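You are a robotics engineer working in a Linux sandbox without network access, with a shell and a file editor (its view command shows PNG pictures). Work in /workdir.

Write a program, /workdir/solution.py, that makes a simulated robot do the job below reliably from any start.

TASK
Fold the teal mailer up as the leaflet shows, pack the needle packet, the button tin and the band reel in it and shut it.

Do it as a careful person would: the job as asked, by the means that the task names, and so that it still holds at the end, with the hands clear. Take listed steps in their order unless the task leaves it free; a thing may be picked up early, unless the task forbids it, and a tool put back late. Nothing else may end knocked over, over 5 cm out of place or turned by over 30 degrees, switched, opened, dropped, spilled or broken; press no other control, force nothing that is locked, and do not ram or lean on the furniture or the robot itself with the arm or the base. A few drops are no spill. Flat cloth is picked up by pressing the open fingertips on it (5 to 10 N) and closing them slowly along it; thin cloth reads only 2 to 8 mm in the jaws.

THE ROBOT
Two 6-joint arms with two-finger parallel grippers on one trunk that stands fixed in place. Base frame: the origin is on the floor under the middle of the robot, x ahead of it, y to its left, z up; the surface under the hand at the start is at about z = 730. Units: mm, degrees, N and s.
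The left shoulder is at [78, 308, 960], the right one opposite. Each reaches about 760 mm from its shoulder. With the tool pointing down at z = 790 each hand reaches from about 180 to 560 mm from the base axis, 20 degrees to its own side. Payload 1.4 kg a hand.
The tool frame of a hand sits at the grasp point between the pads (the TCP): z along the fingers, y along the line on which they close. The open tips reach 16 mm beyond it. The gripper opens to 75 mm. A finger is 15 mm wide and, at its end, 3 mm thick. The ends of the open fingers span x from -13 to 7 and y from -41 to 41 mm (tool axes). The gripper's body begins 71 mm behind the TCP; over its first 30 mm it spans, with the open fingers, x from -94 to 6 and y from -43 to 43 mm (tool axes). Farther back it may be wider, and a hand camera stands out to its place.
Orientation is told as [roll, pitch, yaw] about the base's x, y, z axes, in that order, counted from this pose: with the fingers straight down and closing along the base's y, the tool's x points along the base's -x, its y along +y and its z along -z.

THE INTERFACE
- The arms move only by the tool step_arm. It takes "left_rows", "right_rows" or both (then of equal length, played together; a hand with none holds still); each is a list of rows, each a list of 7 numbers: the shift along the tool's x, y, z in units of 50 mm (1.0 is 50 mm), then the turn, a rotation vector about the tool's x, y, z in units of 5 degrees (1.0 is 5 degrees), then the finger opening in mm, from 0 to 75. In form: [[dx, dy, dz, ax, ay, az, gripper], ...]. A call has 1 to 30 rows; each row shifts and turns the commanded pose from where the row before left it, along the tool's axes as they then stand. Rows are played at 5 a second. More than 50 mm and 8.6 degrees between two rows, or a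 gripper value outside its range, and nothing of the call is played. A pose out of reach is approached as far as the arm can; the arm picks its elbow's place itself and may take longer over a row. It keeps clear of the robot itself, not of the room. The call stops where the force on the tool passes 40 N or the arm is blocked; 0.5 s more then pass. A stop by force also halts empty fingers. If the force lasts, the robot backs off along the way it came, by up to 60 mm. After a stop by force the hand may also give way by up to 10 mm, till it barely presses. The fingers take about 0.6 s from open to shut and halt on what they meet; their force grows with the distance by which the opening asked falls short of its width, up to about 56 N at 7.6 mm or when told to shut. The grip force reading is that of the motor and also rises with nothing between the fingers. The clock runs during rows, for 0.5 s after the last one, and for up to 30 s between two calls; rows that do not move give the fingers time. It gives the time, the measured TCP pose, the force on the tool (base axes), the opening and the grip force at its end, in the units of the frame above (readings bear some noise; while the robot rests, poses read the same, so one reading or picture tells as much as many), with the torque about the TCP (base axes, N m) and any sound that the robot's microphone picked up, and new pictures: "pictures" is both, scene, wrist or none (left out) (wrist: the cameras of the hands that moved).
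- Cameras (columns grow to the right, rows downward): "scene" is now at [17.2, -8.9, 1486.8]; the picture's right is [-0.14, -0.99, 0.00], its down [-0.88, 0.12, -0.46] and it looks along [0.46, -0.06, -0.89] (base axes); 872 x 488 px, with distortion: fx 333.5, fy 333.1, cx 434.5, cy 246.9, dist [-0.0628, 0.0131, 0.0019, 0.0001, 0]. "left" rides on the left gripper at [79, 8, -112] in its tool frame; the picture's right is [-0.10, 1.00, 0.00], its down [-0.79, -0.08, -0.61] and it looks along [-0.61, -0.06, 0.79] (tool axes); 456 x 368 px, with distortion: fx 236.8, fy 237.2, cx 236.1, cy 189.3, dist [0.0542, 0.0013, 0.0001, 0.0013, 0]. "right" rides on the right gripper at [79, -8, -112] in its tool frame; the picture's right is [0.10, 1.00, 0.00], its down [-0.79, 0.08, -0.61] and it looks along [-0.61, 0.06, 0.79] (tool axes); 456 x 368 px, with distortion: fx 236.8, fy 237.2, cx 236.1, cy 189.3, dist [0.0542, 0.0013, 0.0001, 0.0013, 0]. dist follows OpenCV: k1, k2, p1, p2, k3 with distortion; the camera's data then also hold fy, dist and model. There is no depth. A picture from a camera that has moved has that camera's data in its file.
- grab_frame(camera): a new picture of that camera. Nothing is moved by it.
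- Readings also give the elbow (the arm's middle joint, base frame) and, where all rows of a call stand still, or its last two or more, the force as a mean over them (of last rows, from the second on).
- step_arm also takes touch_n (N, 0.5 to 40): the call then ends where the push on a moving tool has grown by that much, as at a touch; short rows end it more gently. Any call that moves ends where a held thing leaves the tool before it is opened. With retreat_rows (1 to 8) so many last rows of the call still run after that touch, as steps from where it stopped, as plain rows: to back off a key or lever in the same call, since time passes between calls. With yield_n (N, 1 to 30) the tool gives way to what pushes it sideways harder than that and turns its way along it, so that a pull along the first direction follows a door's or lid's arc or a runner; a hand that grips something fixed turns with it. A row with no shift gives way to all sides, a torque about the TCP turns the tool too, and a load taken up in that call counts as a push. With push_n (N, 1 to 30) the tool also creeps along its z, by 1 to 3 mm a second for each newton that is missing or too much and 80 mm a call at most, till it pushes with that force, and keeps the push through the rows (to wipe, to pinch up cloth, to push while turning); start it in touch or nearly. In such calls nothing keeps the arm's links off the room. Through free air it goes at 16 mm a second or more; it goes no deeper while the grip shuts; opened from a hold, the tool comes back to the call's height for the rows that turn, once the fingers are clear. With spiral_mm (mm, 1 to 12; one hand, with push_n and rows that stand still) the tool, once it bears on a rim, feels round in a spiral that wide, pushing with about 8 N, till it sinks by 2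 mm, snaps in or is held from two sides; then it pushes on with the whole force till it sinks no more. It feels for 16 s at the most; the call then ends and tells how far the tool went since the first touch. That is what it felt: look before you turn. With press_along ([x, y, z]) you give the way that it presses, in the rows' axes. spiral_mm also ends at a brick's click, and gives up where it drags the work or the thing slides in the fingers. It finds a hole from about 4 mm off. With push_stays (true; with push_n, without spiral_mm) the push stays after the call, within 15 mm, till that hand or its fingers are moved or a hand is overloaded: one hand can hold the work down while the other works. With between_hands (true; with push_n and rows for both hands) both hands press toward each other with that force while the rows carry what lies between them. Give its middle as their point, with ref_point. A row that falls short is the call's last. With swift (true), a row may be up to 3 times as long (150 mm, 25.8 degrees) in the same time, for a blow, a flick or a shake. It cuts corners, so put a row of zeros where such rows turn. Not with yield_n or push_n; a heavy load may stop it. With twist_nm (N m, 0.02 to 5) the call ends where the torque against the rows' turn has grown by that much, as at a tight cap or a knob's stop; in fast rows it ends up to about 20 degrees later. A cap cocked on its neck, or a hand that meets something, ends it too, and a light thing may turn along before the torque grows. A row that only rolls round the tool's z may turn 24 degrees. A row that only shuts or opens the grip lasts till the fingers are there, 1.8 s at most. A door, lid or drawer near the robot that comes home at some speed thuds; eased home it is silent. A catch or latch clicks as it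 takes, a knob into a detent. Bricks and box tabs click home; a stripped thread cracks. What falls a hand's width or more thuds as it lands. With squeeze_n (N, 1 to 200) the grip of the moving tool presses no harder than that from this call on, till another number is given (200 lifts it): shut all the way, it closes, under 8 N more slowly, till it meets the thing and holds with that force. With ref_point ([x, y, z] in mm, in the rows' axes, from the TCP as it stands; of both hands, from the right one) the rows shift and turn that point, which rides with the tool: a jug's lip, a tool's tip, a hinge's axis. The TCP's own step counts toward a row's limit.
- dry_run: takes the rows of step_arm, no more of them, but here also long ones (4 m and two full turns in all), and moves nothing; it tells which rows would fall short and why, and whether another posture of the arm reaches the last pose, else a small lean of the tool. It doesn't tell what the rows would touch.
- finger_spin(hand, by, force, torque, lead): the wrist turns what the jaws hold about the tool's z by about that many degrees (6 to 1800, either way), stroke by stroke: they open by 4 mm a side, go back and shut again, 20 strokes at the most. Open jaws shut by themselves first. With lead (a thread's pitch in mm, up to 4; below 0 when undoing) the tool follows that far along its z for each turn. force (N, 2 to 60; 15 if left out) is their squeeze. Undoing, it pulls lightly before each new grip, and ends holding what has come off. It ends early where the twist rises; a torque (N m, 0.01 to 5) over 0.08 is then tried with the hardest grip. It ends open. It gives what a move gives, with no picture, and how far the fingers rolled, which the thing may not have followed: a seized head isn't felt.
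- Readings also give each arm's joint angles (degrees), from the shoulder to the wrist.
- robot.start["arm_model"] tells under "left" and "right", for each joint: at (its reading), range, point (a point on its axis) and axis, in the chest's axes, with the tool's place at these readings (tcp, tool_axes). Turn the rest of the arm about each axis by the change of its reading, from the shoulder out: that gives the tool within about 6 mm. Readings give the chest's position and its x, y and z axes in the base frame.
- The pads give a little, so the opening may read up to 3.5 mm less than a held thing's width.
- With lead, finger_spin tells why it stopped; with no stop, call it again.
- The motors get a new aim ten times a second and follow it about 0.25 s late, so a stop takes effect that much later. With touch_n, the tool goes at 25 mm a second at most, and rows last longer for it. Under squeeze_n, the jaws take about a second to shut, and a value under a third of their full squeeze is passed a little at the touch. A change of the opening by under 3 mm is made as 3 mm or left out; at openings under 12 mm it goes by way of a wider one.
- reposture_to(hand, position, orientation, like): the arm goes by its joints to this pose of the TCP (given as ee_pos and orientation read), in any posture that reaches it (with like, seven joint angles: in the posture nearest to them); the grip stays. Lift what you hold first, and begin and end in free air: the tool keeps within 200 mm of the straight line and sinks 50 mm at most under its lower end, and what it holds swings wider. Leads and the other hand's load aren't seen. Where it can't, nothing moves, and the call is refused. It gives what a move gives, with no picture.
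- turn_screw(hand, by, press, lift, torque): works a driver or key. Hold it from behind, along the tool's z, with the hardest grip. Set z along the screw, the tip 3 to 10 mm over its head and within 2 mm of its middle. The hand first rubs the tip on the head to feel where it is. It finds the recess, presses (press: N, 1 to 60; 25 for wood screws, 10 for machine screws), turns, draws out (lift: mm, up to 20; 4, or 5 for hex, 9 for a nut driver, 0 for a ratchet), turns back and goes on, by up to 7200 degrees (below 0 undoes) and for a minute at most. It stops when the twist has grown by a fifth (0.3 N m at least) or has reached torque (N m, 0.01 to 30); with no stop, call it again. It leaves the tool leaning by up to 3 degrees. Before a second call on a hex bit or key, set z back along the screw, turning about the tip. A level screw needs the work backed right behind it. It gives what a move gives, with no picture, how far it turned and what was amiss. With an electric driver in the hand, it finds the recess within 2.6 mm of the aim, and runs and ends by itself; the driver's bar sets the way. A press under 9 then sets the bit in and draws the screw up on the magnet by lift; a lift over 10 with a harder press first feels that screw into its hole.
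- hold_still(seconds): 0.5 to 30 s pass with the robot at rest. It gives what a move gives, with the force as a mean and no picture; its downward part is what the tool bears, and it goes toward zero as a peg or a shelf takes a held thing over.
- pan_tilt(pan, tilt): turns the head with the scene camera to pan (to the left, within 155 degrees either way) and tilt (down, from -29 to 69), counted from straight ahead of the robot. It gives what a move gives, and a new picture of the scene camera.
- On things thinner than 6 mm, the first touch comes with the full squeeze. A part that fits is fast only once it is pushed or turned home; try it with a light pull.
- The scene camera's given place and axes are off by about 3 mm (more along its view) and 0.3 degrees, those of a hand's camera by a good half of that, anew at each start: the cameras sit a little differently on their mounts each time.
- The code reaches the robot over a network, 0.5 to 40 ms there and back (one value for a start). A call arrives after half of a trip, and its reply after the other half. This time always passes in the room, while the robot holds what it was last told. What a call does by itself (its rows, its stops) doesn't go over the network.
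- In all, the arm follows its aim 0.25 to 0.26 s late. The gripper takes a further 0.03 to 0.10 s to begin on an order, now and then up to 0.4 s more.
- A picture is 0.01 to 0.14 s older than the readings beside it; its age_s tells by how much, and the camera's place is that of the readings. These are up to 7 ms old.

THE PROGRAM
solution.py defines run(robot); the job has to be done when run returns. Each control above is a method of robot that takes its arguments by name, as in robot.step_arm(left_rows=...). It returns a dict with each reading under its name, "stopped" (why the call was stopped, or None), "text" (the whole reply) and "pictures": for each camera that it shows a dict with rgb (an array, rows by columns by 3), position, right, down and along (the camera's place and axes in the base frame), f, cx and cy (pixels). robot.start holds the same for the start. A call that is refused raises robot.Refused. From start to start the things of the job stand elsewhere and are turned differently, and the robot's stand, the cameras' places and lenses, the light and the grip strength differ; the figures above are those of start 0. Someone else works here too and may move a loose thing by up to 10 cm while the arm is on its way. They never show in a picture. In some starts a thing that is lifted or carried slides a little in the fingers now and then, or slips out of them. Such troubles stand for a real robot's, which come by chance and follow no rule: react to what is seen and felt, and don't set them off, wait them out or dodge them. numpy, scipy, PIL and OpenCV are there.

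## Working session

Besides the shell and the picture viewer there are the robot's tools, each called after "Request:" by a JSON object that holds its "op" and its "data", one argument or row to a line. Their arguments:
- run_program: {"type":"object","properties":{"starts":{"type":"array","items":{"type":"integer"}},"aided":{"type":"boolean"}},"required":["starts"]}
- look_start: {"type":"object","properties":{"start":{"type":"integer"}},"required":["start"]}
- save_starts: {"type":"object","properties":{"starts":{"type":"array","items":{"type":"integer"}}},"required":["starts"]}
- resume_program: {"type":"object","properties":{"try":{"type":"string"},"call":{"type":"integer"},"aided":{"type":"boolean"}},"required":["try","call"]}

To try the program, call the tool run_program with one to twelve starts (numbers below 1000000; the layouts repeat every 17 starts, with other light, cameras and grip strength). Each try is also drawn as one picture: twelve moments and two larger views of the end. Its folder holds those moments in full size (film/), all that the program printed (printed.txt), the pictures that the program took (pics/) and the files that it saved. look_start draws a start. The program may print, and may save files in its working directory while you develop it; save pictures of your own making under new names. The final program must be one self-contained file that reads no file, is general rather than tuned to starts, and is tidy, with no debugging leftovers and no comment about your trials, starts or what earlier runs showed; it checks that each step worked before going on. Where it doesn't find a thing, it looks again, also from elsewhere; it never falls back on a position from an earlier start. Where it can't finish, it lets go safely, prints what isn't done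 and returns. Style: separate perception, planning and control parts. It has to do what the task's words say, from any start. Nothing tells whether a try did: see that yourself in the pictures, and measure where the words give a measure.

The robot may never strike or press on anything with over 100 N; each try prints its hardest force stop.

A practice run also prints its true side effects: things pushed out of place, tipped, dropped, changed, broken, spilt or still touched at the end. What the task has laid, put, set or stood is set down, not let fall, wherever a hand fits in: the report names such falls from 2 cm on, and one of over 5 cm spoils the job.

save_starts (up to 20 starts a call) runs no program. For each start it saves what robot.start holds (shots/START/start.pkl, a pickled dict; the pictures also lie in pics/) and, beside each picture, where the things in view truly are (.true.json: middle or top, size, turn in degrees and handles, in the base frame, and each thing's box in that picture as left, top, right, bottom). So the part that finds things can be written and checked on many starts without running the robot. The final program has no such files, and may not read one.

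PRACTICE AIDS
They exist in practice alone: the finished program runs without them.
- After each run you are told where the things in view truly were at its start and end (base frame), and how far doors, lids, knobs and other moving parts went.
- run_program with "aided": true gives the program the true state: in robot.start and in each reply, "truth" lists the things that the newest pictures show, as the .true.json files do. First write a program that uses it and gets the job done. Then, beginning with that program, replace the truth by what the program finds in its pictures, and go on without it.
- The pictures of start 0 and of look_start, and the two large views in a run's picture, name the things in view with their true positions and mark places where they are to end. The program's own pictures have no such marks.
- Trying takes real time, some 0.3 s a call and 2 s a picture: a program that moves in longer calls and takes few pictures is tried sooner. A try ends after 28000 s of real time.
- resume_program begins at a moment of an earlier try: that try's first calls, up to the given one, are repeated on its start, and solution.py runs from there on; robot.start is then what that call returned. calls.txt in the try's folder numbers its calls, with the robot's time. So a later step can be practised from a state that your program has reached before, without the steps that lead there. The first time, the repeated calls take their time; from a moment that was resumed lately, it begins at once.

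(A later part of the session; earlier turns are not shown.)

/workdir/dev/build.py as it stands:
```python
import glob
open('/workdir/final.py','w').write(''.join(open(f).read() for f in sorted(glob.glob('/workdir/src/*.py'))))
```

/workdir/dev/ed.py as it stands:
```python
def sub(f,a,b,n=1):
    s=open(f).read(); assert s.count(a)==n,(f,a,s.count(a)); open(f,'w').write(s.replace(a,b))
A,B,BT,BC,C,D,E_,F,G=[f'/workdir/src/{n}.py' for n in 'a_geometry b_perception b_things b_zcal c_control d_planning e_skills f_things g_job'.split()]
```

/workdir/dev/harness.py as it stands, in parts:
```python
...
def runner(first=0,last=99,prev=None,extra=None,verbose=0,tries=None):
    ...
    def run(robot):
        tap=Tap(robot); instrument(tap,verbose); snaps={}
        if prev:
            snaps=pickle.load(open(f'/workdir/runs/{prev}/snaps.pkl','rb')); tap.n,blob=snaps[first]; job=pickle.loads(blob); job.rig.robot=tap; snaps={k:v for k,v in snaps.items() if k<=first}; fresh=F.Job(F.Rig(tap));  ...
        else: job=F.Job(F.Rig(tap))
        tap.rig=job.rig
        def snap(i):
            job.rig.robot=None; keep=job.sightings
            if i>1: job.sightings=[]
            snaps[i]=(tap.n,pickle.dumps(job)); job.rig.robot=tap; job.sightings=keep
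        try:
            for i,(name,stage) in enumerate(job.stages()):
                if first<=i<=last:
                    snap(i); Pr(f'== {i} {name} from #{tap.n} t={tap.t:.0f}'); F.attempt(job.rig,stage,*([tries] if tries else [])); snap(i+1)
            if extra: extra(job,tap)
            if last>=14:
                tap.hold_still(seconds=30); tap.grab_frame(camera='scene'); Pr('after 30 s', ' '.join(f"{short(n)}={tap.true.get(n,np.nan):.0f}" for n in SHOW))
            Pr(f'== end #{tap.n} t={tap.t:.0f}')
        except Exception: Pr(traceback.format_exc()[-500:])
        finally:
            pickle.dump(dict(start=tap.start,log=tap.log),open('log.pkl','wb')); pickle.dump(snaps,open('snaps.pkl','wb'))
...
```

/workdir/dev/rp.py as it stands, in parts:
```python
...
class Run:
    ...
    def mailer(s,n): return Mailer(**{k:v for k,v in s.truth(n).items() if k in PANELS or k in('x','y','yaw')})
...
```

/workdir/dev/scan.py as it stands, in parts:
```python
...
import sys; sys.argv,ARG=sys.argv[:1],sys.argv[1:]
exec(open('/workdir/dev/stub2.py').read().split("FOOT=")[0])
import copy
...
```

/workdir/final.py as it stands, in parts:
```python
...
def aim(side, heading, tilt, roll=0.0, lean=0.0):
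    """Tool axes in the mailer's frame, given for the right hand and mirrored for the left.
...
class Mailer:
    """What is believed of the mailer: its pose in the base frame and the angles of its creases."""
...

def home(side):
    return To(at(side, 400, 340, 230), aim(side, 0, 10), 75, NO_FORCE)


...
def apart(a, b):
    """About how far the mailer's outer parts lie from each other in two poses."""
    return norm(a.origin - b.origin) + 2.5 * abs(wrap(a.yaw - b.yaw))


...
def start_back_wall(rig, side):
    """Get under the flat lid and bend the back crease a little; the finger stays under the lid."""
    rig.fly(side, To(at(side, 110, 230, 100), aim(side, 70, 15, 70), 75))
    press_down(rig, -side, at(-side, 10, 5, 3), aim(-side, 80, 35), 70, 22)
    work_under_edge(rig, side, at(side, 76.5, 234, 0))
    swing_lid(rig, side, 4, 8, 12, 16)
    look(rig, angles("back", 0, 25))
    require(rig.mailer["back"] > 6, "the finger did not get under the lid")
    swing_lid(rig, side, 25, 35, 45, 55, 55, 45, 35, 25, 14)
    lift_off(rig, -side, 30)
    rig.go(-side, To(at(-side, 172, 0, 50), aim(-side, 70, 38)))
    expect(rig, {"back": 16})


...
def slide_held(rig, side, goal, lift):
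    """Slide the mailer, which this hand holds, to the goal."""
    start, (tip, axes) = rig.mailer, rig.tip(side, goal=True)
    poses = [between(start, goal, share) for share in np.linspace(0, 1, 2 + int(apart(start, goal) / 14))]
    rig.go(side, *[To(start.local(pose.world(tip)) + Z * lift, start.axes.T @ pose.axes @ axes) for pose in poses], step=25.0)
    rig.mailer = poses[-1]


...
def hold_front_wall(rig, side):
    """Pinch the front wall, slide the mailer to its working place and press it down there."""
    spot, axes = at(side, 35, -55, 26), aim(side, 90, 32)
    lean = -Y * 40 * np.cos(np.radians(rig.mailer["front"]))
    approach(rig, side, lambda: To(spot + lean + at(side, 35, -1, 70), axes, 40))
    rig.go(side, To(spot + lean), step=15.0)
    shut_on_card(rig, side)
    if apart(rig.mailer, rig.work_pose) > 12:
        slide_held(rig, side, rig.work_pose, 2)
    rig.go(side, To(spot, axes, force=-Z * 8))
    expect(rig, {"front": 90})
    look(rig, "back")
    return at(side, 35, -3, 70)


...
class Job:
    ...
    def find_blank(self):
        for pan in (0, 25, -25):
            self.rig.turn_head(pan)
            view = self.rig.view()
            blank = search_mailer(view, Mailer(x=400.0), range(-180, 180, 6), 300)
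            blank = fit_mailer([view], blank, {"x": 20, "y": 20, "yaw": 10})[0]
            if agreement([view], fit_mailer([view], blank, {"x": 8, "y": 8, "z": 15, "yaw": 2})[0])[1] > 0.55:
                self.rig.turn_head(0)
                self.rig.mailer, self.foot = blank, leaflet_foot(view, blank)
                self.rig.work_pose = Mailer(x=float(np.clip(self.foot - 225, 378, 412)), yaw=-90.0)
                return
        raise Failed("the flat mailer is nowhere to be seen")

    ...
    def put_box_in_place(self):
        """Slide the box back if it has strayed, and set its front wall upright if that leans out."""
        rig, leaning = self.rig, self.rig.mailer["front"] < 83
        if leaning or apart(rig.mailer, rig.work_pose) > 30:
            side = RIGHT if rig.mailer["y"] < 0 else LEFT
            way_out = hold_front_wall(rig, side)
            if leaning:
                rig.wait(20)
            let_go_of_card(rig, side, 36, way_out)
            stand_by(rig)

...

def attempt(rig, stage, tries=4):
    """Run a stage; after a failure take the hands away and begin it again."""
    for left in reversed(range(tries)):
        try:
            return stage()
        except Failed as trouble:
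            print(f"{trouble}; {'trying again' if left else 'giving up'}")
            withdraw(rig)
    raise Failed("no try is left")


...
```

```bash
cd /workdir; cat src/c_control.py src/f_things.py
```

```text
# ------------------------------------------------------------------------------ control

To = collections.namedtuple("To", "tip axes opening force", defaults=(None,) * 4)
To.__doc__ = "A waypoint: a fingertip's place, the tool's axes, the opening and the push.  What is left out stays."
PAUSE = To()

STIFFNESS = np.array([80.0, 80, 80, 10, 10, 10])    # N m per radian of each joint's servo
FRICTION = np.array([0.17, 0.66, 0.35, 0.2, 0.3, 0.3])    # degrees by which a moving motor trails
BACKLASH = np.array([0.13, 0, 0, 0, 0, 0])
FLEX = 0.08    # a link gives by this share of its servo's give
TRIM_LIMIT = np.array([2.0, 2, 2, 8, 8, 8])


class Arm:
    """One arm: where its joints stand, and what it was last told."""

    def __init__(self, start, side):
        self.side, self.name, self.chain = side, NAME[side], Chain(start, side)
        self.errors = ArmErrors(self.chain)
        self.opening, self.loaded = 75.0, False
        self.read(start)
        self.restart()

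    def read(self, reply):
        roll, pitch, yaw = reply[self.name + "_orientation"]
        axes = rot(Z * yaw) @ rot(Y * pitch) @ rot(X * roll) @ FINGERS_DOWN
        self.motors = self.chain.solve(np.array(reply[self.name + "_ee_pos"], float), axes,
                                       np.array(reply[self.name + "_joint angles"], float)[JOINTS])[0]
        self.gap = float(reply[self.name + "_opening"])

    def restart(self):
        """The robot's command starts afresh from about where the arm stands."""
        self.goal, self.command, self.adrift = self.motors, self.motors, True
        self.slide, self.trim, self.force = np.zeros(6), np.zeros(6), NO_FORCE

    @property
    def give(self):
        """Degrees by which a load holds each motor off its command."""
        return self.command - self.motors - FRICTION * self.slide

    @property
    def joints(self):
        return self.motors - BACKLASH * self.slide - FLEX * self.give

    def finger(self, finger, opening=None):
        """The end of one finger (+1, -1), or the point between both (0), in tool axes."""
        return np.array([0.0, finger * ((self.opening if opening is None else opening) / 2 + 1), TIP])

    def reach(self, p, R, seed=None):
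        """The joint angles at which the TCP truly has this pose; at a joint's limit the tool may lean a little."""
        q, axes = seed, R
        for _ in range(5):
            q, error = self.errors.joints_for(p, axes, q)
            if error > 1 or norm(rot_vector(R.T @ axes)) > 10:
                break
            if self.chain.margin(q) > 1.5:
                return q
            q = q.clip(*(self.chain.range + [2.5, -2.5]).T)
            axes = self.errors.tool_pose(q)[1]
        raise Failed(f"the {self.name} hand cannot reach {np.round(p)}")

    def leverage(self, q, lever):
        """Joint torques in N m per newton at a point that lies `lever` from the TCP."""
        p, _, points, axes = self.chain.links(q)
        return np.cross(axes, p + lever - points) / 1000

    def row(self, q, opening, force, lever):
        """The step_arm row that brings the soft joints to q while the point at `lever` exerts the force."""
        self.slide = np.clip(self.slide + (q - self.goal) / 0.15, -1, 1)
        give = (1 + FLEX) * np.degrees(self.leverage(q, lever) @ force / STIFFNESS)
        command = q + self.trim + (FRICTION + BACKLASH) * self.slide + give
        p, R = self.chain.pose(self.command)
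        while True:
            p_next, R_next = self.chain.pose(command)
            shift, turn = R.T @ (p_next - p), rot_vector(R.T @ R_next)
            if norm(shift) < 49 and norm(turn) < 8.4:
                break
            command = self.command + 0.9 * (command - self.command)
        self.goal, self.command, self.opening, self.force = q, command, opening, force
        return [float(v) for v in (*(shift / 50), *(turn / 5), opening)]


class Rig:
    """Both arms and the cameras.  Waypoints count in the mailer's frame unless another is named."""

    def __init__(self, robot):
        self.robot = robot
        self.arms = {side: Arm(robot.start, side) for side in SIDES}
        self.calibration = Calibration({side: arm.chain for side, arm in self.arms.items()})
        self.mailer = self.work_pose = Mailer(x=400.0, yaw=-90.0)
        self.clicks = 0

    def calibrate(self, calibration):
        self.calibration = calibration
        for side, arm in self.arms.items():
            arm.errors = calibration.arms[side]

    def anchor(self, *sides):
        """In free air, tell an arm its pose outright if a call that ended early has left its command in doubt."""
        for arm in (self.arms[side] for side in sides if self.arms[side].adrift):
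            p, R = arm.chain.pose(arm.command)
            R = R @ FINGERS_DOWN
            turns = np.degrees([np.arctan2(R[2, 1], R[2, 2]), -np.arcsin(R[2, 0]), np.arctan2(R[1, 0], R[0, 0])])
            self.take(self.robot.reposture_to(hand=arm.name, position=p.tolist(), orientation=turns.tolist(),
                                              like=np.insert(arm.command, 2, 0).tolist()))
            arm.adrift = False

    def turn_head(self, pan):
        self.take(self.robot.pan_tilt(pan=pan, tilt=62))

    def view(self, camera=HEAD):
        """A new picture, with its camera's true pose and with the arms masked."""
        picture = self.robot.grab_frame(camera=NAME[camera])["pictures"][NAME[camera]]
        position, axes = told_pose(picture)
        if camera == HEAD:
            shot = Shot(HEAD, None, (position, axes))
        else:
            p, R = self.arms[camera].chain.pose(self.arms[camera].motors)
            shot = Shot(camera, self.arms[camera].joints, (R.T @ (position - p), R.T @ axes))
        view = View(picture, *self.calibration.camera_pose(shot))
        view.shot = shot
        if camera == HEAD:
            view.hide_hull(PLATFORM_HULL)
        for side, arm in self.arms.items():
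            view.hide_gripper(*arm.errors.tool_pose(arm.joints), arm.gap)
            if side != camera:
                centres, radii = arm.errors.spheres(arm.joints, arm.gap)
                view.hide(centres[FINGER_SPHERES:], radii[FINGER_SPHERES:] + 7)
        return view

    def tip(self, side, finger=0, goal=False, frame=None):
        """Where a fingertip is (or is meant to be), and the tool's axes."""
        arm, frame = self.arms[side], frame or self.mailer
        p, R = arm.errors.tool_pose(arm.goal if goal else arm.joints)
        return frame.local(p + R @ arm.finger(finger)), frame.axes.T @ R

    def push(self, side, finger=0):
        """The force that a fingertip exerts, from how far the motors trail their command."""
        arm = self.arms[side]
        leverage = arm.leverage(arm.joints, arm.errors.tool_pose(arm.joints)[1] @ arm.finger(finger))
        torque = np.radians(arm.give) * STIFFNESS
        weight = 1 / (np.radians(FRICTION + 0.15) * STIFFNESS)
        return np.linalg.lstsq(leverage * weight[:, None], torque * weight, rcond=None)[0] @ self.mailer.axes

    def steps(self, side, path, finger, frame, step, by_joints):
        """The path cut into rows: (joints, opening, force, lever) each."""
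        arm = self.arms[side]
        tip, axes = self.tip(side, finger, True, frame)
        now, q, rows = To(tip, axes, arm.opening, arm.force @ frame.axes), arm.goal, []
        for way in path:
            way = To(*[old if new is None else np.asarray(new, float) for old, new in zip(now, way)])
            turn = rot_vector(now.axes.T @ way.axes)
            count = max(1, norm(way.tip - now.tip) / step, norm(turn) / 6.5, norm(way.force - now.force) / 1.5,
                        abs(way.opening - now.opening) / 15 * abs(finger))
            if by_joints:
                R = frame.axes @ way.axes
                q_from, q_to = q, arm.reach(frame.world(way.tip) - R @ arm.finger(finger, way.opening), R)
                count = max(count, np.abs(q_to - q_from).max() / 4.5)
            for u in np.linspace(0, 1, int(np.ceil(count - 1e-3)) + 1)[1:]:
                opening = float(now.opening + (way.opening - now.opening) * (u if finger else 1))
                R = frame.axes @ now.axes @ rot(turn * u)
                lever = R @ arm.finger(finger, opening)
                if by_joints:
                    q = q_from + (q_to - q_from) * u
                else:
                    q = arm.reach(frame.world(now.tip + (way.tip - now.tip) * u) - lever, R, q)
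                rows.append((q, opening, frame.axes @ (now.force + (way.force - now.force) * u), lever))
            now = way
        return rows

    def move(self, paths, fingers=None, frame=None, step=20.0, by_joints=False, trim=None, **options):
        """Play paths (side: waypoints) together.

        `fingers` tells which fingertip the waypoints mean.  `trim` is the share of the present
        joint error to add to the command from now on; without it, earlier trim fades out.
        """
        plan = {side: self.steps(side, path, (fingers or {}).get(side, 0), frame or self.mailer, step, by_joints)
                for side, path in paths.items()}
        count = max(map(len, plan.values()))
        trims = {}
        for side, rows in plan.items():
            arm = self.arms[side]
            rows += rows[-1:] * (count - len(rows))
            final = np.zeros(6) if trim is None else arm.trim + trim * (arm.goal - arm.joints)
            trims[side] = np.linspace(arm.trim, final.clip(-TRIM_LIMIT, TRIM_LIMIT), count + 1)[1:]
        return self.play(plan, trims, options)

    def play(self, plan, trims, options, tries=3):
        count = len(next(iter(plan.values())))
        for first in range(0, count, 30):
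            rows, told = collections.defaultdict(list), collections.defaultdict(list)
            for (side, steps), index in itertools.product(plan.items(), range(first, min(count, first + 30))):
                arm = self.arms[side]
                arm.trim = trims[side][index]
                rows[arm.name + "_rows"].append(arm.row(*steps[index]))
                told[arm].append((arm.goal, arm.command, arm.force))
            reply = self.take(self.robot.step_arm(**rows, **options))
            if reply["stopped"]:
                return self.after_stop(reply["stopped"], plan, options, first, tries)
            short = re.search(r"(left|right) hand[^\n]*?row (\d+)", "\n".join(
                f"{key} {value}" for key, value in reply.items() if key.startswith(("left hand", "right hand"))))
            if short:
                for arm, states in told.items():
                    arm.goal, arm.command, arm.force, arm.adrift = *states[int(short[2]) - 1], True
                raise Failed(f"the {short[1]} hand fell short")

    def after_stop(self, reason, plan, options, first, tries):
        """A grip that slid along the card ends a call too: then go on from there.  Other stops fail."""
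        resting = {side: (arm.goal, arm.opening, arm.force, arm.errors.tool_pose(arm.goal)[1] @ arm.finger(0))
                   for side, arm in self.arms.items() if side not in plan}
        for arm in self.arms.values():
            arm.restart()
        if "left the tool" not in reason or not tries or any(arm.loaded for arm in self.arms.values()):
            raise Failed(reason)
        apart = sum(np.array([norm(step[0] - self.arms[side].joints) for step in steps[first:first + 30]])
                    for side, steps in plan.items())
        first += int(apart.argmin())
        plan = {side: steps[first:first + 1] * 2 + steps[first:] for side, steps in plan.items()}
        count = len(next(iter(plan.values())))
        plan.update({side: [step] * count for side, step in resting.items()})
        return self.play(plan, {side: np.zeros((count, 6)) for side in plan}, options, tries - 1)

    def go(self, side, *path, finger=0, **options):
        return self.move({side: path}, {side: finger}, **options)

    def fly(self, side, *path, **options):
        """Go through free air, by the joints."""
        return self.go(side, *path, step=35.0, by_joints=True, **options)

    def wait(self, seconds):
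        return self.take(self.robot.hold_still(seconds=seconds))

    def take(self, reply):
        for arm in self.arms.values():
            arm.read(reply)
        self.clicks += str(reply.get("heard", "")).count("click")
        return reply


def seek(rig, kind, near, reach, cameras):
    """The thing of this kind that lies nearest to a place, within reach of it, or None."""
    for camera in cameras:
        view, grid = rig.view(camera), grid_around(near, reach + 60, 2.0 if camera == HEAD else 1.25)
        found = find_discs(view, grid) if kind == "disc" else [find_packet(view, grid)]
        found = [thing for thing in found if thing and norm(thing.place[:2] - near[:2]) < reach]
        if found:
            return min(found, key=lambda thing: norm(thing.place - near))
    return None


def pick_up(rig, thing, side, heading, tilt):
    """Take a thing off the table and lift it a little; gives the thing as it lay."""
    spot, axes = ROOM.local(thing.place), aim(side, heading, tilt)
    rig.fly(side, To(spot + Z * HOVER, axes, 75), frame=ROOM)
    rig.go(side, To(spot + Z * 55), PAUSE, frame=ROOM)
    seen = seek(rig, thing.kind, thing.place, 25, (side, HEAD))
    require(seen, f"the {thing.kind} is no longer where it was")
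    if thing.kind == "packet":
        turn = wrap(seen.yaw - thing.yaw, 180)
        require(abs(turn) < 15, "the packet has been turned")
        axes = rot(Z * turn) @ axes
    spot = ROOM.local(seen.place)
    rig.go(side, To(spot + Z * 30, axes), To(spot + Z * grip_height(axes)), PAUSE, frame=ROOM, step=12.0)
    rig.arms[side].loaded = True
    rig.go(side, To(opening=0), frame=ROOM, squeeze_n=25)
    rig.go(side, To(spot + Z * 22), frame=ROOM, step=10.0)
    check_grip(rig, side, thing)
    return seen


def check_grip(rig, side, thing):
    require(abs(rig.arms[side].gap - thing.width + 1.5) < 5.5, f"the {thing.kind} is not in the hand")


def carry(rig, side, thing, place, headings, tilt, others):
    """Carry the thing, upright and low over the table, to a place; the hand turns between two headings."""
    start, spot = ROOM.local(thing.place), ROOM.local(place)
    height = 36 if any(distance_to_way(other.place, thing.place, place) < 110 for other in others) else 22
    rig.go(side, To(start + Z * height), frame=ROOM)
    rig.fly(side, *[To(start + (spot - start) * u + Z * height, aim(side, np.interp(u, [0, 1], headings), tilt))
                    for u in np.linspace(0, 1, 7)[1:]], frame=ROOM)
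    check_grip(rig, side, thing)


def set_down(rig, side):
    """Lower what the hand holds onto the table under it, and let go."""
    tip, axes = rig.tip(side, goal=True, frame=ROOM)
    spot = tip * [1, 1, 0]
    rig.go(side, To(spot + Z * 20), To(spot + Z * 12), To(spot + Z * (grip_height(axes) - 1)), PAUSE, frame=ROOM, step=12.0)
    rig.arms[side].loaded = False
    rig.go(side, To(opening=75), PAUSE, PAUSE, To(spot + Z * 40), To(spot + Z * HOVER), frame=ROOM, squeeze_n=200)


def put_back(rig, side):
    """Set what the hand holds down on the table, beside the box if it is over that."""
    tip, _ = rig.tip(side, goal=True)
    if rig.mailer["front"] > 45 and abs(tip[0]) < 170 and abs(tip[1]) < 110:
        rig.go(side, To(np.r_[tip[:2], 90]), To(at(side, 190, -25, 90)))
    set_down(rig, side)


def park(rig, thing, others, floor):
    """Take a thing to a place out of the way; gives it as it lies then, or None."""
    grasp = plan_grasp(rig, thing, others)
    parking = grasp and plan_parking(rig, grasp[0], thing, grasp[2], others, floor)
    if not parking:
        return None
    (side, heading, tilt), (place, new_heading) = grasp, parking
    carry(rig, side, pick_up(rig, thing, side, heading, tilt), place, (heading, new_heading), tilt, others)
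    set_down(rig, side)
    return Thing(thing.kind, place, side * new_heading)


FLOOR = 2 * HALF_CARD


def pack(rig, thing, others, plan):
    """Set a thing into its place in the row on the box's floor.

    With a disc the hand leans forward, away from the upright lid, and sets its front edge down first.
    """
    side, heading, tilt, slot = plan
    final, lean, y = (0, 0, 2) if thing.kind == "packet" else (90, 14, 13)
    axes, gate = aim(side, final, tilt), at(side, 190, -25, 0)
    seen = pick_up(rig, thing, side, heading, tilt)
    carry(rig, side, seen, rig.mailer.world(gate), (heading, final + side * wrap(rig.mailer.yaw + 90)), tilt, others)
    require(look(rig) < 45, "the mailer has been moved")
    level = Z * (FLOOR + grip_height(axes) + DISC_RADIUS * np.sin(np.radians(lean)) - 1)
    entry, end = at(slot, 51, y, 0) + level, at(slot, 45, y, 0) + level
    above = entry + Z * 78 - Y * 12
    rig.go(side, To(gate + Z * above[2], rot(X * lean) @ axes), To(above), PAUSE)
    check_grip(rig, side, thing)
    rig.go(side, To(above + (entry - above) * 0.4), PAUSE, trim=0.8)
    check_grip(rig, side, thing)
    rig.go(side, To(entry + Z * 4), To(end + Z * 3), PAUSE, step=10.0, trim=0)
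    rig.go(side, To(end), PAUSE, step=4.0)
    rig.arms[side].loaded = False
    rig.go(side, To(opening=thing.width + 7), PAUSE, PAUSE, To(end + Z * 18), To(above), To(gate + Z * 125),
           squeeze_n=200, step=15.0)
```

```bash
cd /workdir; cat src/b_things.py; cat dev/stub2.py; cat dev/ed.py
```

```text
THING_HEIGHT = 16.0
DISC_RADIUS, LABEL_RADIUS = 25.5, 22.5
PACKET_HALF = np.array([37.5, 18.0])


class Thing(collections.namedtuple("Thing", "kind place yaw")):
    """The packet or one of the two discs (tin, reel): the middle of its foot, and the packet's long axis."""

    @property
    def radius(self):
        return norm(PACKET_HALF) if self.kind == "packet" else DISC_RADIUS

    @property
    def width(self):
        return 2 * (PACKET_HALF[1] if self.kind == "packet" else DISC_RADIUS)


def grid_around(centre, reach, cell):
    return np.meshgrid(*[c + np.arange(-reach, reach + cell, cell) for c in centre[:2]], indexing="ij")


def outline_score(image, clear, cell, points, normals, step):
    """For each grid cell, how much of an outline centred there has a drop of `step` in the image across it."""
    def shifted(layer, by):
        return cv2.warpAffine(layer, np.float32([[1, 0, -by[1] / cell], [0, 1, -by[0] / cell]]), layer.shape[::-1])

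    total = np.zeros_like(image)
    for point, normal in zip(points, normals):
        drop = shifted(image, point - 2.5 * normal) - shifted(image, point + 2.5 * normal)
        total += np.tanh(drop / step) * (shifted(clear, point + 2.5 * normal) > 0.9)
    return total / len(points)


def peak_middle(score, grid, cell):
    """The best score, and the middle of its peak."""
    row, column = np.unravel_index(score.argmax(), score.shape)
    near = np.hypot(grid[0] - grid[0][row, column], grid[1] - grid[1][row, column]) < 4 + cell
    weight = np.maximum(score - score.max() + 0.1, 0) * near
    return float(score.max()), np.array([(axis * weight).sum() / weight.sum() for axis in grid])


def colours_from_above(view, grid):
    """On the plane of the things' tops: log colours relative to the table's, what is in sight, and what of it is not teal."""
    rgb, clear, teal = (view.from_above(image, TABLE + THING_HEIGHT, grid) for image in (view.rgb, view.clear, view.teal))
    height = view.position[2] - TABLE
    clear *= (grid[0] - view.position[0]) ** 2 + (grid[1] - view.position[1]) ** 2 + height ** 2 < 6.5 * view.K[0, 0] * height
    rgb, bare = np.log(rgb + 10), (clear > 0.9) & (teal < 0.2)
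    if bare.any():
        rgb -= np.median(rgb[bare & (rgb[..., 1] >= np.median(rgb[bare, 1]))], 0)
    return rgb, clear, bare.astype(np.float32)


def find_discs(view, grid):
    """Round tops of the discs' size that bear a printed label, the clearest first.

    In good light a top is brighter than the table; in the shade its label is still more yellow.
    """
    cell = grid[0][1, 0] - grid[0][0, 0]
    rgb, clear, bare = colours_from_above(view, grid)
    normals = np.array([rot(Z * angle)[:2, 0] for angle in range(0, 360, 12)])
    score = np.maximum(outline_score(rgb[..., :2].mean(2), clear, cell, DISC_RADIUS * normals, normals, 0.08),
                       outline_score(rgb[..., 0] - rgb[..., 2], bare, cell, LABEL_RADIUS * normals, normals, 0.04) - 0.05)
    discs = []
    while score.max() > 0.7:
        _, place = peak_middle(score, grid, cell)
        distance = np.hypot(grid[0] - place[0], grid[1] - place[1])
        red, green, blue = rgb[(distance < LABEL_RADIUS - 2) & (clear > 0.9)].T
        is_disc = (len(red) > 20 and np.percentile(red - green, 5) > -0.1 and np.median(red - green) < 0.1
                   and np.percentile(red - blue, 85) < 0.3 and np.percentile(green, 20) > -0.9
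                   and np.ptp(np.percentile(green, [8, 75])) > 0.05 and np.ptp(np.percentile(red - green, [20, 92])) > 0.018)
        if is_disc:
            discs.append(Thing("disc", np.r_[place, TABLE], 0.0))
        score[distance < (1.7 * DISC_RADIUS if is_disc else 12)] = 0
    return discs


def find_packet(view, grid):
    """The yellow box with its white label, or None."""
    cell = grid[0][1, 0] - grid[0][0, 0]
    rgb, clear, _ = colours_from_above(view, grid)
    yellow = (np.minimum(rgb[..., 0], rgb[..., 1] + 0.2) - rgb[..., 2]).clip(-0.15, 0.45) * (clear > 0.9)
    patches = cv2.dilate((yellow > 0.25).astype(np.uint8), np.ones((3, 3), np.uint8))
    count, _, stats, middles = cv2.connectedComponentsWithStats(patches)
    best = (0.66, None)
    for label in [n for n in range(1, count) if 400 < stats[n, cv2.CC_STAT_AREA] * cell ** 2 < 9000]:
        column, row = middles[label].round().astype(int)
        half = int(85 / cell)
        window = np.s_[max(0, row - half):row + half, max(0, column - half):column + half]
        local = [axis[window] for axis in grid]
        top = np.array([grid[0][row, column], grid[1][row, column], TABLE + THING_HEIGHT])
        foot = view.on_plane(view.project(top - Z * THING_HEIGHT), top[2])[:2] - top[:2]

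        def fit(yaw):
            points, normals = packet_outline(yaw, foot)
            return (*peak_middle(outline_score(yellow[window], clear[window], cell, points, normals, 0.18), local, cell), yaw)

        yaw = max(map(fit, range(0, 180, 8)), key=lambda f: f[0])[2]
        fits = [fit(yaw + turn) for turn in np.arange(-8, 8.1, 2)]
        score, place, _ = max(fits, key=lambda f: f[0])
        middle = np.hypot(grid[0] - place[0], grid[1] - place[1]) < 11
        if score > best[0] and np.median(yellow[middle]) < 0.25 and np.median(rgb[middle, 0] - rgb[middle, 1]) > -0.1:
            yaw = np.average([f[2] for f in fits], weights=[max(0.0, f[0] - score + 0.06) for f in fits])
            best = (score, Thing("packet", np.r_[place, TABLE], yaw))
    return best[1]


def packet_outline(yaw, foot):
    """Points and normals of the packet's outline on the plane of its top, where its foot is seen shifted."""
    points, normals = [], []
    for quarter in range(4):
        normal, along = rot(Z * (yaw + 90 * quarter))[:2, :2].T
        depth, length = PACKET_HALF[::(-1) ** quarter]
        for u in np.linspace(4 - length, length - 4, int(length / 4.5)):
            points.append(normal * depth + along * u + foot * (foot @ normal > 0))
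            normals.append(normal)
    return np.array(points), np.array(normals)


def leaflet_foot(view, blank):
    """How far ahead the leaflet stands: a little short of the nearest teal that is not the blank's."""
    grid = table_grid(4.0)
    own = cv2.dilate(view.from_above(draw_mailer(view, blank, 1)[0], TABLE, grid), np.ones((9, 9), np.uint8))
    other = (view.from_above(view.teal * view.clear, TABLE, grid) > 0.6) & (own < 0.1) & (np.abs(grid[1]) < 350)
    other = cv2.erode(other.astype(np.uint8), np.ones((5, 5), np.uint8)) * (grid[0] > 520)
    return grid[0][other > 0].min(initial=900.0) - 25
"""dry run of the whole job on ideal arms, with clearance warnings:  stub2.py first last start..."""
import sys,os,pickle,json,glob,traceback; sys.path.insert(0,'/workdir/dev'); sys.path.insert(0,'/workdir')
import final as F
from final import *
from scipy.spatial.transform import Rotation as Rot
np.set_printoptions(precision=0,suppress=True,linewidth=200)
class Stub:
    class Refused(Exception): pass
    def __init__(s,start):
        s.start=start; s.r=dict(start); s.n=0; s.t=0; s.arms={h:Arm(start,h) for h in SIDES}; s.rig=None
    def step_arm(s,**k):
        r=dict(s.r); s.n+=1
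        for h,a in s.arms.items():
            rows=k.get(a.name+'_rows',[])
            for w in rows:
                if norm(w[:3])>1 or norm(w[3:6])*5>8.6 or not 0<=w[6]<=75: raise s.Refused(f'call {s.n} {w}')
                r[a.name+'_opening']=max(w[6],2.5)
            q=s.rig.arms[h].goal+BACKLASH*s.rig.arms[h].slide; q=q+FLEX*(s.rig.arms[h].command-q); p,R=a.chain.pose(q)
            r[a.name+'_ee_pos']=list(p); r[a.name+'_orientation']=list(Rot.from_matrix(R@FINGERS_DOWN).as_euler('xyz',degrees=True)); r[a.name+'_joint angles']=np.insert(q,2,0)
        r['heard']='click, click'; s.t+=.5+.2*max(len(k.get(h+'_rows',[])) for h in('left','right')); r['time']=s.t; s.r=r; return r
    def grab_frame(s,**k): s.n+=1; return s.r
    hold_still=pan_tilt=reposture_to=grab_frame
def panel_gap(m,C,r):
    out={}; L=m.local(C)
    for (n,(R,t)),o in zip(panel_frames(m.folds).items(),OUTLINES):
        P=(L-t)@R; a=o[:,:2]; b=np.roll(a,-1,0); e=b-a; d=P[:,None,:2]-a; u=((d*e).sum(2)/(e*e).sum(1)).clip(0,1); dist=np.linalg.norm(d-u[...,None]*e,axis=2).min(1)
        c=e[:,0]*d[...,1]-e[:,1]*d[...,0]; dist[(c>0).all(1)|(c<0).all(1)]=0; out[n]=(np.hypot(dist,P[:,2])-r-1.5)
    return out
SEEN={}; W=[None]; LOW=[]; ALL=int(os.environ.get('ALL',0))
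def where(): return ' '.join(f'{f.name}:{f.lineno}' for f in [f for f in traceback.extract_stack() if f.filename.endswith('final.py') and f.name not in('play','move','go','fly','<listcomp>','attempt')][-2:])
mv=Rig.move; pl=Rig.play
def move(s,*a,**k): s.free=k.get('by_joints'); return mv(s,*a,**k)
def play(s,plan,*a):
    N=len(next(iter(plan.values()))); worst={}; job=W[0]
    def note(k,v,lim,i):
        if v<min(lim,worst.get(k,(999,))[0]): worst[k]=(round(v),f'{i}/{N}')
    for i in range(N) if W[1] else []:
        S={h:a_.errors.spheres(*(plan[h][i][:2] if h in plan else (a_.goal,a_.opening))) for h,a_ in s.arms.items()}
        note('arms',(np.linalg.norm(S[1][0][:,None]-S[-1][0],axis=2)-S[1][1][:,None]-S[-1][1]).min(),12,i)
        for h in plan:
            C,r=S[h]; n=NAME[h][0]+':'; note(n+'body',body_clearance(C,r),3,i); note(n+'leaflet',leaflet_clearance(C,r,job.foot),-5,i); note(n+'joint',s.arms[h].chain.margin(plan[h][i][0]),5,i)
            note(n+'table',(C[4:,2]-r[4:]).min()-730,1,i)
            if not any(x in where() for x in('pick_up','park','pack','drag','carry','set_down')):
                low=C[:,2]-r<752
                if W[2]>1: LOW.append(np.c_[C[low,:2],r[low]])
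                for t in job.things: note(n+t.kind,min(np.linalg.norm(C[low,:2]-t.place[:2],axis=1)-r[low],default=99)-t.radius,5,i)
            if s.free or ALL:
                k0=0 if s.free else 6
                for p,v in panel_gap(s.mailer,C[k0:],r[k0:]).items(): note(n+p,v.min(),8 if s.free else 3,i)
    if worst:
        e=SEEN.setdefault(where(),{})
        for k,v in worst.items():
            if v[0]<e.get(k,(999,))[0]: e[k]=(*v,W[3])
    return pl(s,plan,*a)
Rig.move=move; Rig.play=play; Rig.view=lambda s,c=0:None
OUT={('back',0,25):16,('back',0,50):27,('back',0,100):80,('front',0,20):5,('front',0,70):46,('left outer',0,42):25,('right outer',0,42):25}
class CH(list): key=None
_an=F.angles
def angles(*k):
    c=CH(_an(*k)); c.key=k; return c
F.angles=angles
def look(rig,*c,cameras=()):
    who=traceback.extract_stack()[-2].name; ch={}
    for x in c:
        if getattr(x,'key',None) in OUT: ch[x.key[0]]=OUT[x.key]
    if who=='finish_back_wall' and not ch: ch={'back':86,'left back ear':-15,'right back ear':-15}
    if who=='raise_front_wall' and len(c)>1 and len(c[1][0])>1: ch={'front':89,'left front ear':-25,'right front ear':-25,'back':79}
    rig.mailer=rig.mailer.but(ch)
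    return 0
_pack=F.pack
def pack(rig,thing,others,plan):
    _pack(rig,thing,others,plan); j=W[0]; j.all=[t for t in j.all if t is not thing]+[Thing(thing.kind,rig.mailer.world([plan[3]*45,0,0]),0)]
F.pack=pack
_park=F.park
def park(rig,thing,*a):
    new=_park(rig,thing,*a); j=W[0]
    if new: j.all=[new if t is thing else t for t in j.all]
    return new
F.park=park
F.look=look; F.check_grip=lambda *a:None
def seek(rig,kind,near,*a,**k): return min([t for t in W[0].things if t.kind==kind],key=lambda t:norm(t.place-near))
F.seek=seek; Job.find_things=lambda s:setattr(s,'things',[t for t in s.all if not any(norm(s.rig.mailer.world(o.place)-t.place)<20 for o in s.packed)])
def calibrate(s,count):
    for side in SIDES:
        for way in survey_poses(s.rig,side,s.foot,count,len(s.blanks)): s.rig.fly(side,*way,PAUSE,frame=ROOM)
        go_home(s.rig,side)
    s.blanks.append(0)
Job.calibrate=calibrate; Job.find_blank=lambda s:None
if os.path.exists('/workdir/dev/stub_more.py'): exec(open('/workdir/dev/stub_more.py').read())
FOOT=[695,707,703,659,631,719,700,700,599,635,750,747,650,763,695,755,719]
if __name__=='__main__':
    first,last=int(sys.argv[1]),int(sys.argv[2])
    for st in map(int,sys.argv[3:]):
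        s=Stub(pickle.load(open(f'/workdir/shots/{st}/start.pkl','rb'))); job=Job(Rig(s)); s.rig=job.rig
        T=json.load(open(glob.glob(f'/workdir/shots/{st}/**/*scene.true.json',recursive=True)[0])); T=T if isinstance(T,list) else T['things']; T={t['name']:t for t in T}
        m=T['teal mailer']; job.rig.mailer=Mailer(x=m['centre'][0],y=m['centre'][1],yaw=m['yaw']); job.foot=FOOT[st]; job.rig.work_pose=Mailer(x=float(np.clip(job.foot-225,378,412)),yaw=-90.)
        job.things=[Thing('packet' if n[0]=='n' else 'disc',np.r_[T[n]['centre'][:2],730],T[n]['yaw']) for n in('needle packet','band reel','button tin') if n in T]
        job.all=list(job.things)
        for i,(name,stage) in enumerate(job.stages()[:last+1]):
            W[:]=[job,i>=first,i,st]
            try: stage()
            except Failed as e: print(st,name,'FAILED',e,where(),' '.join(f'{f.name}:{f.lineno}' for f in traceback.extract_tb(e.__traceback__)[1:-3])); break
        print(st,s.n,round(s.t),end='; ')
    print()
    for k,v in SEEN.items(): print(k,' '.join(f'{a}={b[0]}@{b[1]}s{b[2]}' for a,b in v.items()))
    if LOW: pickle.dump(np.vstack(LOW),open('/tmp/low.pkl','wb'))
def sub(f,a,b,n=1):
    s=open(f).read(); assert s.count(a)==n,(f,a,s.count(a)); open(f,'w').write(s.replace(a,b))
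A,B,BT,BC,C,D,E_,F,G=[f'/workdir/src/{n}.py' for n in 'a_geometry b_perception b_things b_zcal c_control d_planning e_skills f_things g_job'.split()]
```

```bash
cd /workdir/dev; cat > /tmp/e.py <<'E'
from ed import *
sub(G,'''                self.rig.work_pose = Mailer(x=float(np.clip(self.foot - 225, 378, 412)), yaw=-90.0)\n''','')
sub(G,'''        if leaning or apart(rig.mailer, rig.work_pose) > 30:''','''        if leaning or apart(rig.mailer, WORK_POSE) > 30 or abs(rig.mailer["x"] - WORK_POSE["x"]) > 10:''')
sub(C,'self.mailer = self.work_pose = Mailer(x=400.0, yaw=-90.0)','self.mailer = WORK_POSE')
sub(E_,'''    if apart(rig.mailer, rig.work_pose) > 12:
        slide_held(rig, side, rig.work_pose, 2)''','''    if apart(rig.mailer, WORK_POSE) > 8:
        slide_held(rig, side, WORK_POSE, 2)''')
sub(D,'''def home(side):''','''WORK_POSE = Mailer(x=391.0, yaw=-90.0)    # here both hands reach all parts of the box


def home(side):''')
sub(E_,'aim(-side, 80, 35), 70, 22)','aim(-side, 80, 35), 70, 20)')
sub(G,'''def attempt(rig, stage, tries=4):
    """Run a stage; after a failure take the hands away and begin it again."""
    for left in reversed(range(tries)):
        try:
            return stage()
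        except Failed as trouble:''','''def attempt(rig, stage, tries=4):
    """Run a stage; after a failure take the hands away and begin it again."""
    for left in reversed(range(tries)):
        try:
            return stage()
        except (Failed, rig.robot.Refused) as trouble:''')
sub('/workdir/dev/stub2.py','; job.rig.work_pose=Mailer(x=float(np.clip(job.foot-225,378,412)),yaw=-90.)','')
sub('/workdir/dev/harness.py',"'work_pose':F.Mailer(x=412.,yaw=-90.),",'')
E
python3 - < /tmp/e.py; cd ..; python3 dev/build.py; grep -n work_pose -r src dev | head; python3 dev/stub2.py 0 14 8 3 2>&1 | tail -30
```

```text
dev/scan.py:28:        s=Stub(start); job=Job(Rig(s)); s.rig=job.rig; job.rig.mailer=job.rig.work_pose=Mailer(x=x,y=y,yaw=-90.+yaw,**state(i)); W[:]=[job,0,i,0]
8 419 859; 3 402 832; 
take_by_tuck:1451 approach:1296 l:left wing=4@10/22s3
<lambda>:2111 fold_ear:1591 l:leaflet=-17@6/7s8 r:leaflet=-17@6/7s8
<lambda>:2111 fold_ear:1593 l:leaflet=-10@0/2s8 r:leaflet=-10@0/2s8
fold_till:2102 fold_tuck:1721 r:joint=2@0/2s8
shut_lid:1829 tuck_in:1818 r:leaflet=-6@7/8s8grep: dev/__pycache__/harness.cpython-313.pyc: binary file matches
```

```bash
cd /workdir; cat src/a_geometry.py
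```

```text
"""Fold the teal mailer, pack the three things into it and shut it.

Parts: geometry (card and arm models), perception (model fits to pictures, arm
calibration), control (soft-joint motion), planning (where things go), skills and the job.
Units are mm, degrees and N.  The mailer's frame has X along its front wall, Y toward
the lid and Z up from the table; a side is +1 (right) or -1 (left).
"""
import collections
import functools
import itertools
import re

import cv2
import numpy as np
from scipy.optimize import least_squares

# ----------------------------------------------------------------------------- geometry

TABLE = 730.0
X, Y, Z = np.eye(3)
NO_FORCE = np.zeros(3)
LEFT, HEAD, RIGHT = -1, 0, 1
SIDES = (LEFT, RIGHT)
NAME = {LEFT: "left", HEAD: "scene", RIGHT: "right"}


class Failed(Exception):
    """A step did not give what it should."""


def rot(vector):
    """Rotation matrix of a rotation vector in degrees."""
    return cv2.Rodrigues(np.radians(np.asarray(vector, float)))[0]


def rot_vector(matrix):
    """Rotation vector in degrees of a rotation matrix."""
    sine = np.array([matrix[2, 1] - matrix[1, 2], matrix[0, 2] - matrix[2, 0], matrix[1, 0] - matrix[0, 1]]) / 2
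    if np.trace(matrix) > 2.99:
        return np.degrees(sine * (1 + sine @ sine / 6))
    return np.degrees(cv2.Rodrigues(np.ascontiguousarray(matrix))[0].ravel())


def norm(vector):
    return float(np.linalg.norm(vector))


def unit(vector):
    return np.asarray(vector, float) / norm(vector)


def wrap(angle, period=360.0):
    return (angle + period / 2) % period - period / 2


def at(side, x, y, z):
    """A point or vector given for the right side, mirrored for the left."""
    return np.array([side * x, y, z], float)


FINGERS_DOWN = np.diag([-1.0, 1.0, -1.0])


def aim(side, heading, tilt, roll=0.0, lean=0.0):
    """Tool axes in the mailer's frame, given for the right hand and mirrored for the left.

    The fingers are tilted from straight down toward the heading (0 is +Y, 90 is inward).
    """
    return (rot(Z * (side * heading + 90)) @ rot(-Y * tilt) @ rot(X * side * lean)
            @ FINGERS_DOWN @ rot(Z * side * roll))


def _panels():
    """name: (parent, a point of the crease, outward direction, convex outline) of the flat blank."""
    def both(half):
        return half + [(-x, y) for x, y in half[::-1]]

    panels = {
        "base": (None, (0, 0), (1, 0), both([(93, -54), (93, 54)])),
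        "front": ("base", (0, -54), (0, -1), both([(90, -116.7), (90, -54)])),
        "back": ("base", (0, 54), (0, 1), both([(90, 54), (90, 117)])),
        "lid": ("back", (0, 117), (0, 1), both([(82, 117), (82, 221.5)])),
        "tuck": ("lid", (0, 221.5), (0, 1),
                 both([(76.5, 221.5), (76.5, 255), (74, 265), (68, 272.5), (58, 276.5), (50, 277)])),
    }
    ear = [(90, 57.3), (135, 57.3), (139, 61), (139, 98.5), (113, 113), (90, 114.5)]
    right = {
        "front ear": ("front", 90, [(x, -y) for x, y in ear]),
        "back ear": ("back", 90, ear),
        "wing": ("lid", 82, [(82, 119.5), (95, 122.5), (105, 128.5), (120.5, 142.6), (134.7, 163), (134.7, 195.6),
                             (82, 214.2)]),
        "outer": ("base", 93, [(93, -54.5), (156, -54.5), (156, 54.5), (93, 54.5)]),
        "top": ("outer", 156, [(156, -50.5), (163, -50.5), (163, 50.5), (156, 50.5)]),
        "inner": ("top", 163, [(163, -50.5), (222.3, -47.5), (222.3, 47.5), (163, 50.5)]),
    }
    for side in SIDES:
        for name, (parent, crease, outline) in right.items():
            parent = part(side, parent) if parent in right else parent
            panels[part(side, name)] = (parent, (side * crease, 0), (side, 0), [(side * x, y) for x, y in outline])
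    return panels


def part(side, name):
    return f"{NAME[side]} {name}"


PANELS = _panels()
HALF_CARD = 1.5
THUMB_NOTCH = 11.0
TUCK_CREASE = PANELS["tuck"][1][1]


def panel_frames(folds):
    """name: (R, t) taking flat coordinates (height from mid-card) to the mailer's frame."""
    frames = {}
    for name, (parent, crease, outward, _) in PANELS.items():
        if parent is None:
            frames[name] = (np.eye(3), Z * HALF_CARD)
            continue
        turn = rot(np.array([outward[1], -outward[0], 0]) * folds.get(name, 0.0))
        crease = np.array([*crease, 0.0])
        R, t = frames[parent]
        frames[name] = (R @ turn, t + R @ (crease - turn @ crease))
    return frames


def on(folds, name, x, y, out=0.0):
    """Flat point (x, y) of a panel, `out` mm from mid-card toward the outside, in the mailer's frame."""
    R, t = panel_frames(folds)[name]
    return R @ [x, y, -out] + t


class Mailer:
    """What is believed of the mailer: its pose in the base frame and the angles of its creases."""

    POSE = ("x", "y", "z", "roll", "pitch", "yaw")

    def __init__(self, **values):
        self.values = {"x": 0.0, "y": 0.0, "z": TABLE, "roll": 0.0, "pitch": 0.0, "yaw": 0.0, **values}
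        v = self.values
        self.origin = np.array([v["x"], v["y"], v["z"]], float)
        self.yaw = v["yaw"]
        self.axes = rot(Z * v["yaw"]) @ rot([v["roll"], v["pitch"], 0.0])
        self.folds = {name: angle for name, angle in v.items() if name not in self.POSE}

    def __getitem__(self, name):
        return self.values.get(name, 0.0)

    def but(self, changes=None, **more):
        return Mailer(**{**self.values, **(changes or {}), **more})

    def world(self, points):
        return np.asarray(points, float) @ self.axes.T + self.origin

    def local(self, points):
        return (np.asarray(points, float) - self.origin) @ self.axes


ROOM = Mailer(yaw=-90.0)    # a frame on the table's plane under the robot: X to the right, Y ahead

JOINTS = [0, 1, 3, 4, 5, 6]
WRIST_CENTRE = np.array([-44.0, 0.0, -167.0])
TIP = 16.0
PLATFORM_EDGE, PLATFORM_TOP = 173.0, 853.0
FINGER_SPHERES = 16


class Chain:
    """Forward and inverse kinematics of one arm, from the robot's arm model."""

    def __init__(self, start, side):
        model = start["arm_model"][NAME[side]]
        chest = np.array(start["chest position"], float)
        self.side = side
        self.zero = np.array(model["at"], float)[JOINTS]
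        self.range = np.array(model["range"], float)[JOINTS]
        self.points = np.array(model["point"], float)[JOINTS] + chest
        self.axes = np.array([unit(axis) for axis in np.array(model["axis"], float)[JOINTS]])
        self.tcp = np.array(model["tcp"], float) + chest
        u, _, vt = np.linalg.svd(np.array(model["tool_axes"], float).T)
        self.tool = u @ vt

    def links(self, q):
        """TCP, tool axes, and a point and the axis of each joint."""
        R, t, points, axes = np.eye(3), np.zeros(3), [], []
        for point, axis, angle in zip(self.points, self.axes, q - self.zero):
            points.append(R @ point + t)
            axes.append(R @ axis)
            turn = rot(axis * angle)
            t = t + R @ (point - turn @ point)
            R = R @ turn
        return R @ self.tcp + t, R @ self.tool, np.array(points), np.array(axes)

    def pose(self, q):
        return self.links(q)[:2]

    def solve(self, p, R, seed=None):
        """Joint angles for a TCP pose, near the seed or in the usual posture, and the error left."""
        if seed is None:
            wrist = p + R @ WRIST_CENTRE - self.points[0]
            seed = [self.side * np.degrees(np.arctan2(wrist[1], wrist[0])), 30, 70, 30, 90, 0]
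        q = np.array(seed, float)
        for _ in range(60):
            p_now, R_now, points, axes = self.links(q)
            error = np.r_[p - p_now, 3 * rot_vector(R @ R_now.T)]
            if np.abs(error).max() < 0.02:
                break
            jacobian = np.vstack([np.radians(np.cross(axes, p_now - points)).T, 3 * axes.T])
            step = np.linalg.solve(jacobian.T @ jacobian + 1e-3 * np.eye(6), jacobian.T @ error)
            q += step * min(1.0, 20 / np.abs(step).max())
        return q, norm(error)

    def margin(self, q):
        """Degrees to the nearest joint limit."""
        return float(np.minimum(q - self.range[:, 0], self.range[:, 1] - q).min())

    def gravity(self, q):
        """Torque in N m that the arm's own weight puts on each joint."""
        _, R, points, axes = self.links(q)
        masses = [(1, 1.3, (points[1] + points[2]) / 2), (2, 1.0, (points[2] + points[3]) / 2),
                  (3, 0.45, points[3]), (4, 0.4, points[4]), (5, 0.75, points[5] + R[:, 2] * 50)]
        torque = np.zeros(6)
        for link, mass, centre in masses:
            arms, ax = centre - points[:link + 1], axes[:link + 1]
            torque[:link + 1] += 9.81e-3 * mass * (arms[:, 0] * ax[:, 1] - arms[:, 1] * ax[:, 0])
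        return torque

    def spheres(self, q, opening):
        """Centres and radii of spheres that roughly fill the arm; those of the fingers come first."""
        p, R, points, axes = self.links(q)
        finger = [(0, 12, 3), (-2, -4, 4), (-16, -6, 3), (-2, -25, 7), (-30, -25, 6), (-4, -52, 11),
                  (-45, -50, 11), (-86, -62, 11)]
        hand = [(x, f * (opening / 2 + r), z, r) for x, z, r in finger for f in (-1, 1)]
        hand += [(x, y, -80, 12) for x in (-80, -44, -6) for y in (-31, 31)]
        hand += [(-44, 0, z, 31) for z in (-95, -125, -155, -185)]
        hand += [(79, -8 * self.side, -112, 17), (50, 0, -112, 8), (20, 0, -112, 8)]
        hand = np.array(hand, float)
        wrist = p + R @ WRIST_CENTRE
        ahead = unit(points[4] - wrist)
        up = np.cross(axes[3], ahead)
        up *= np.sign(up @ (points[3] - wrist))
        arm = [(*(wrist + ahead * 45), 31), (*(wrist + ahead * 68), 31), (*(wrist + ahead * 50 + up * 40), 28)]
        arm += [(*(points[3] + axes[3] * a), 33) for a in (-15, 15)]
        arm += [(*(points[2] + (points[3] - points[2]) * u), 38) for u in (0.8, 0.6, 0.4, 0.2)]
        arm = np.array(arm)
        return np.vstack([hand[:, :3] @ R.T + p, arm[:, :3]]), np.r_[hand[:, 3], arm[:, 3]]
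```

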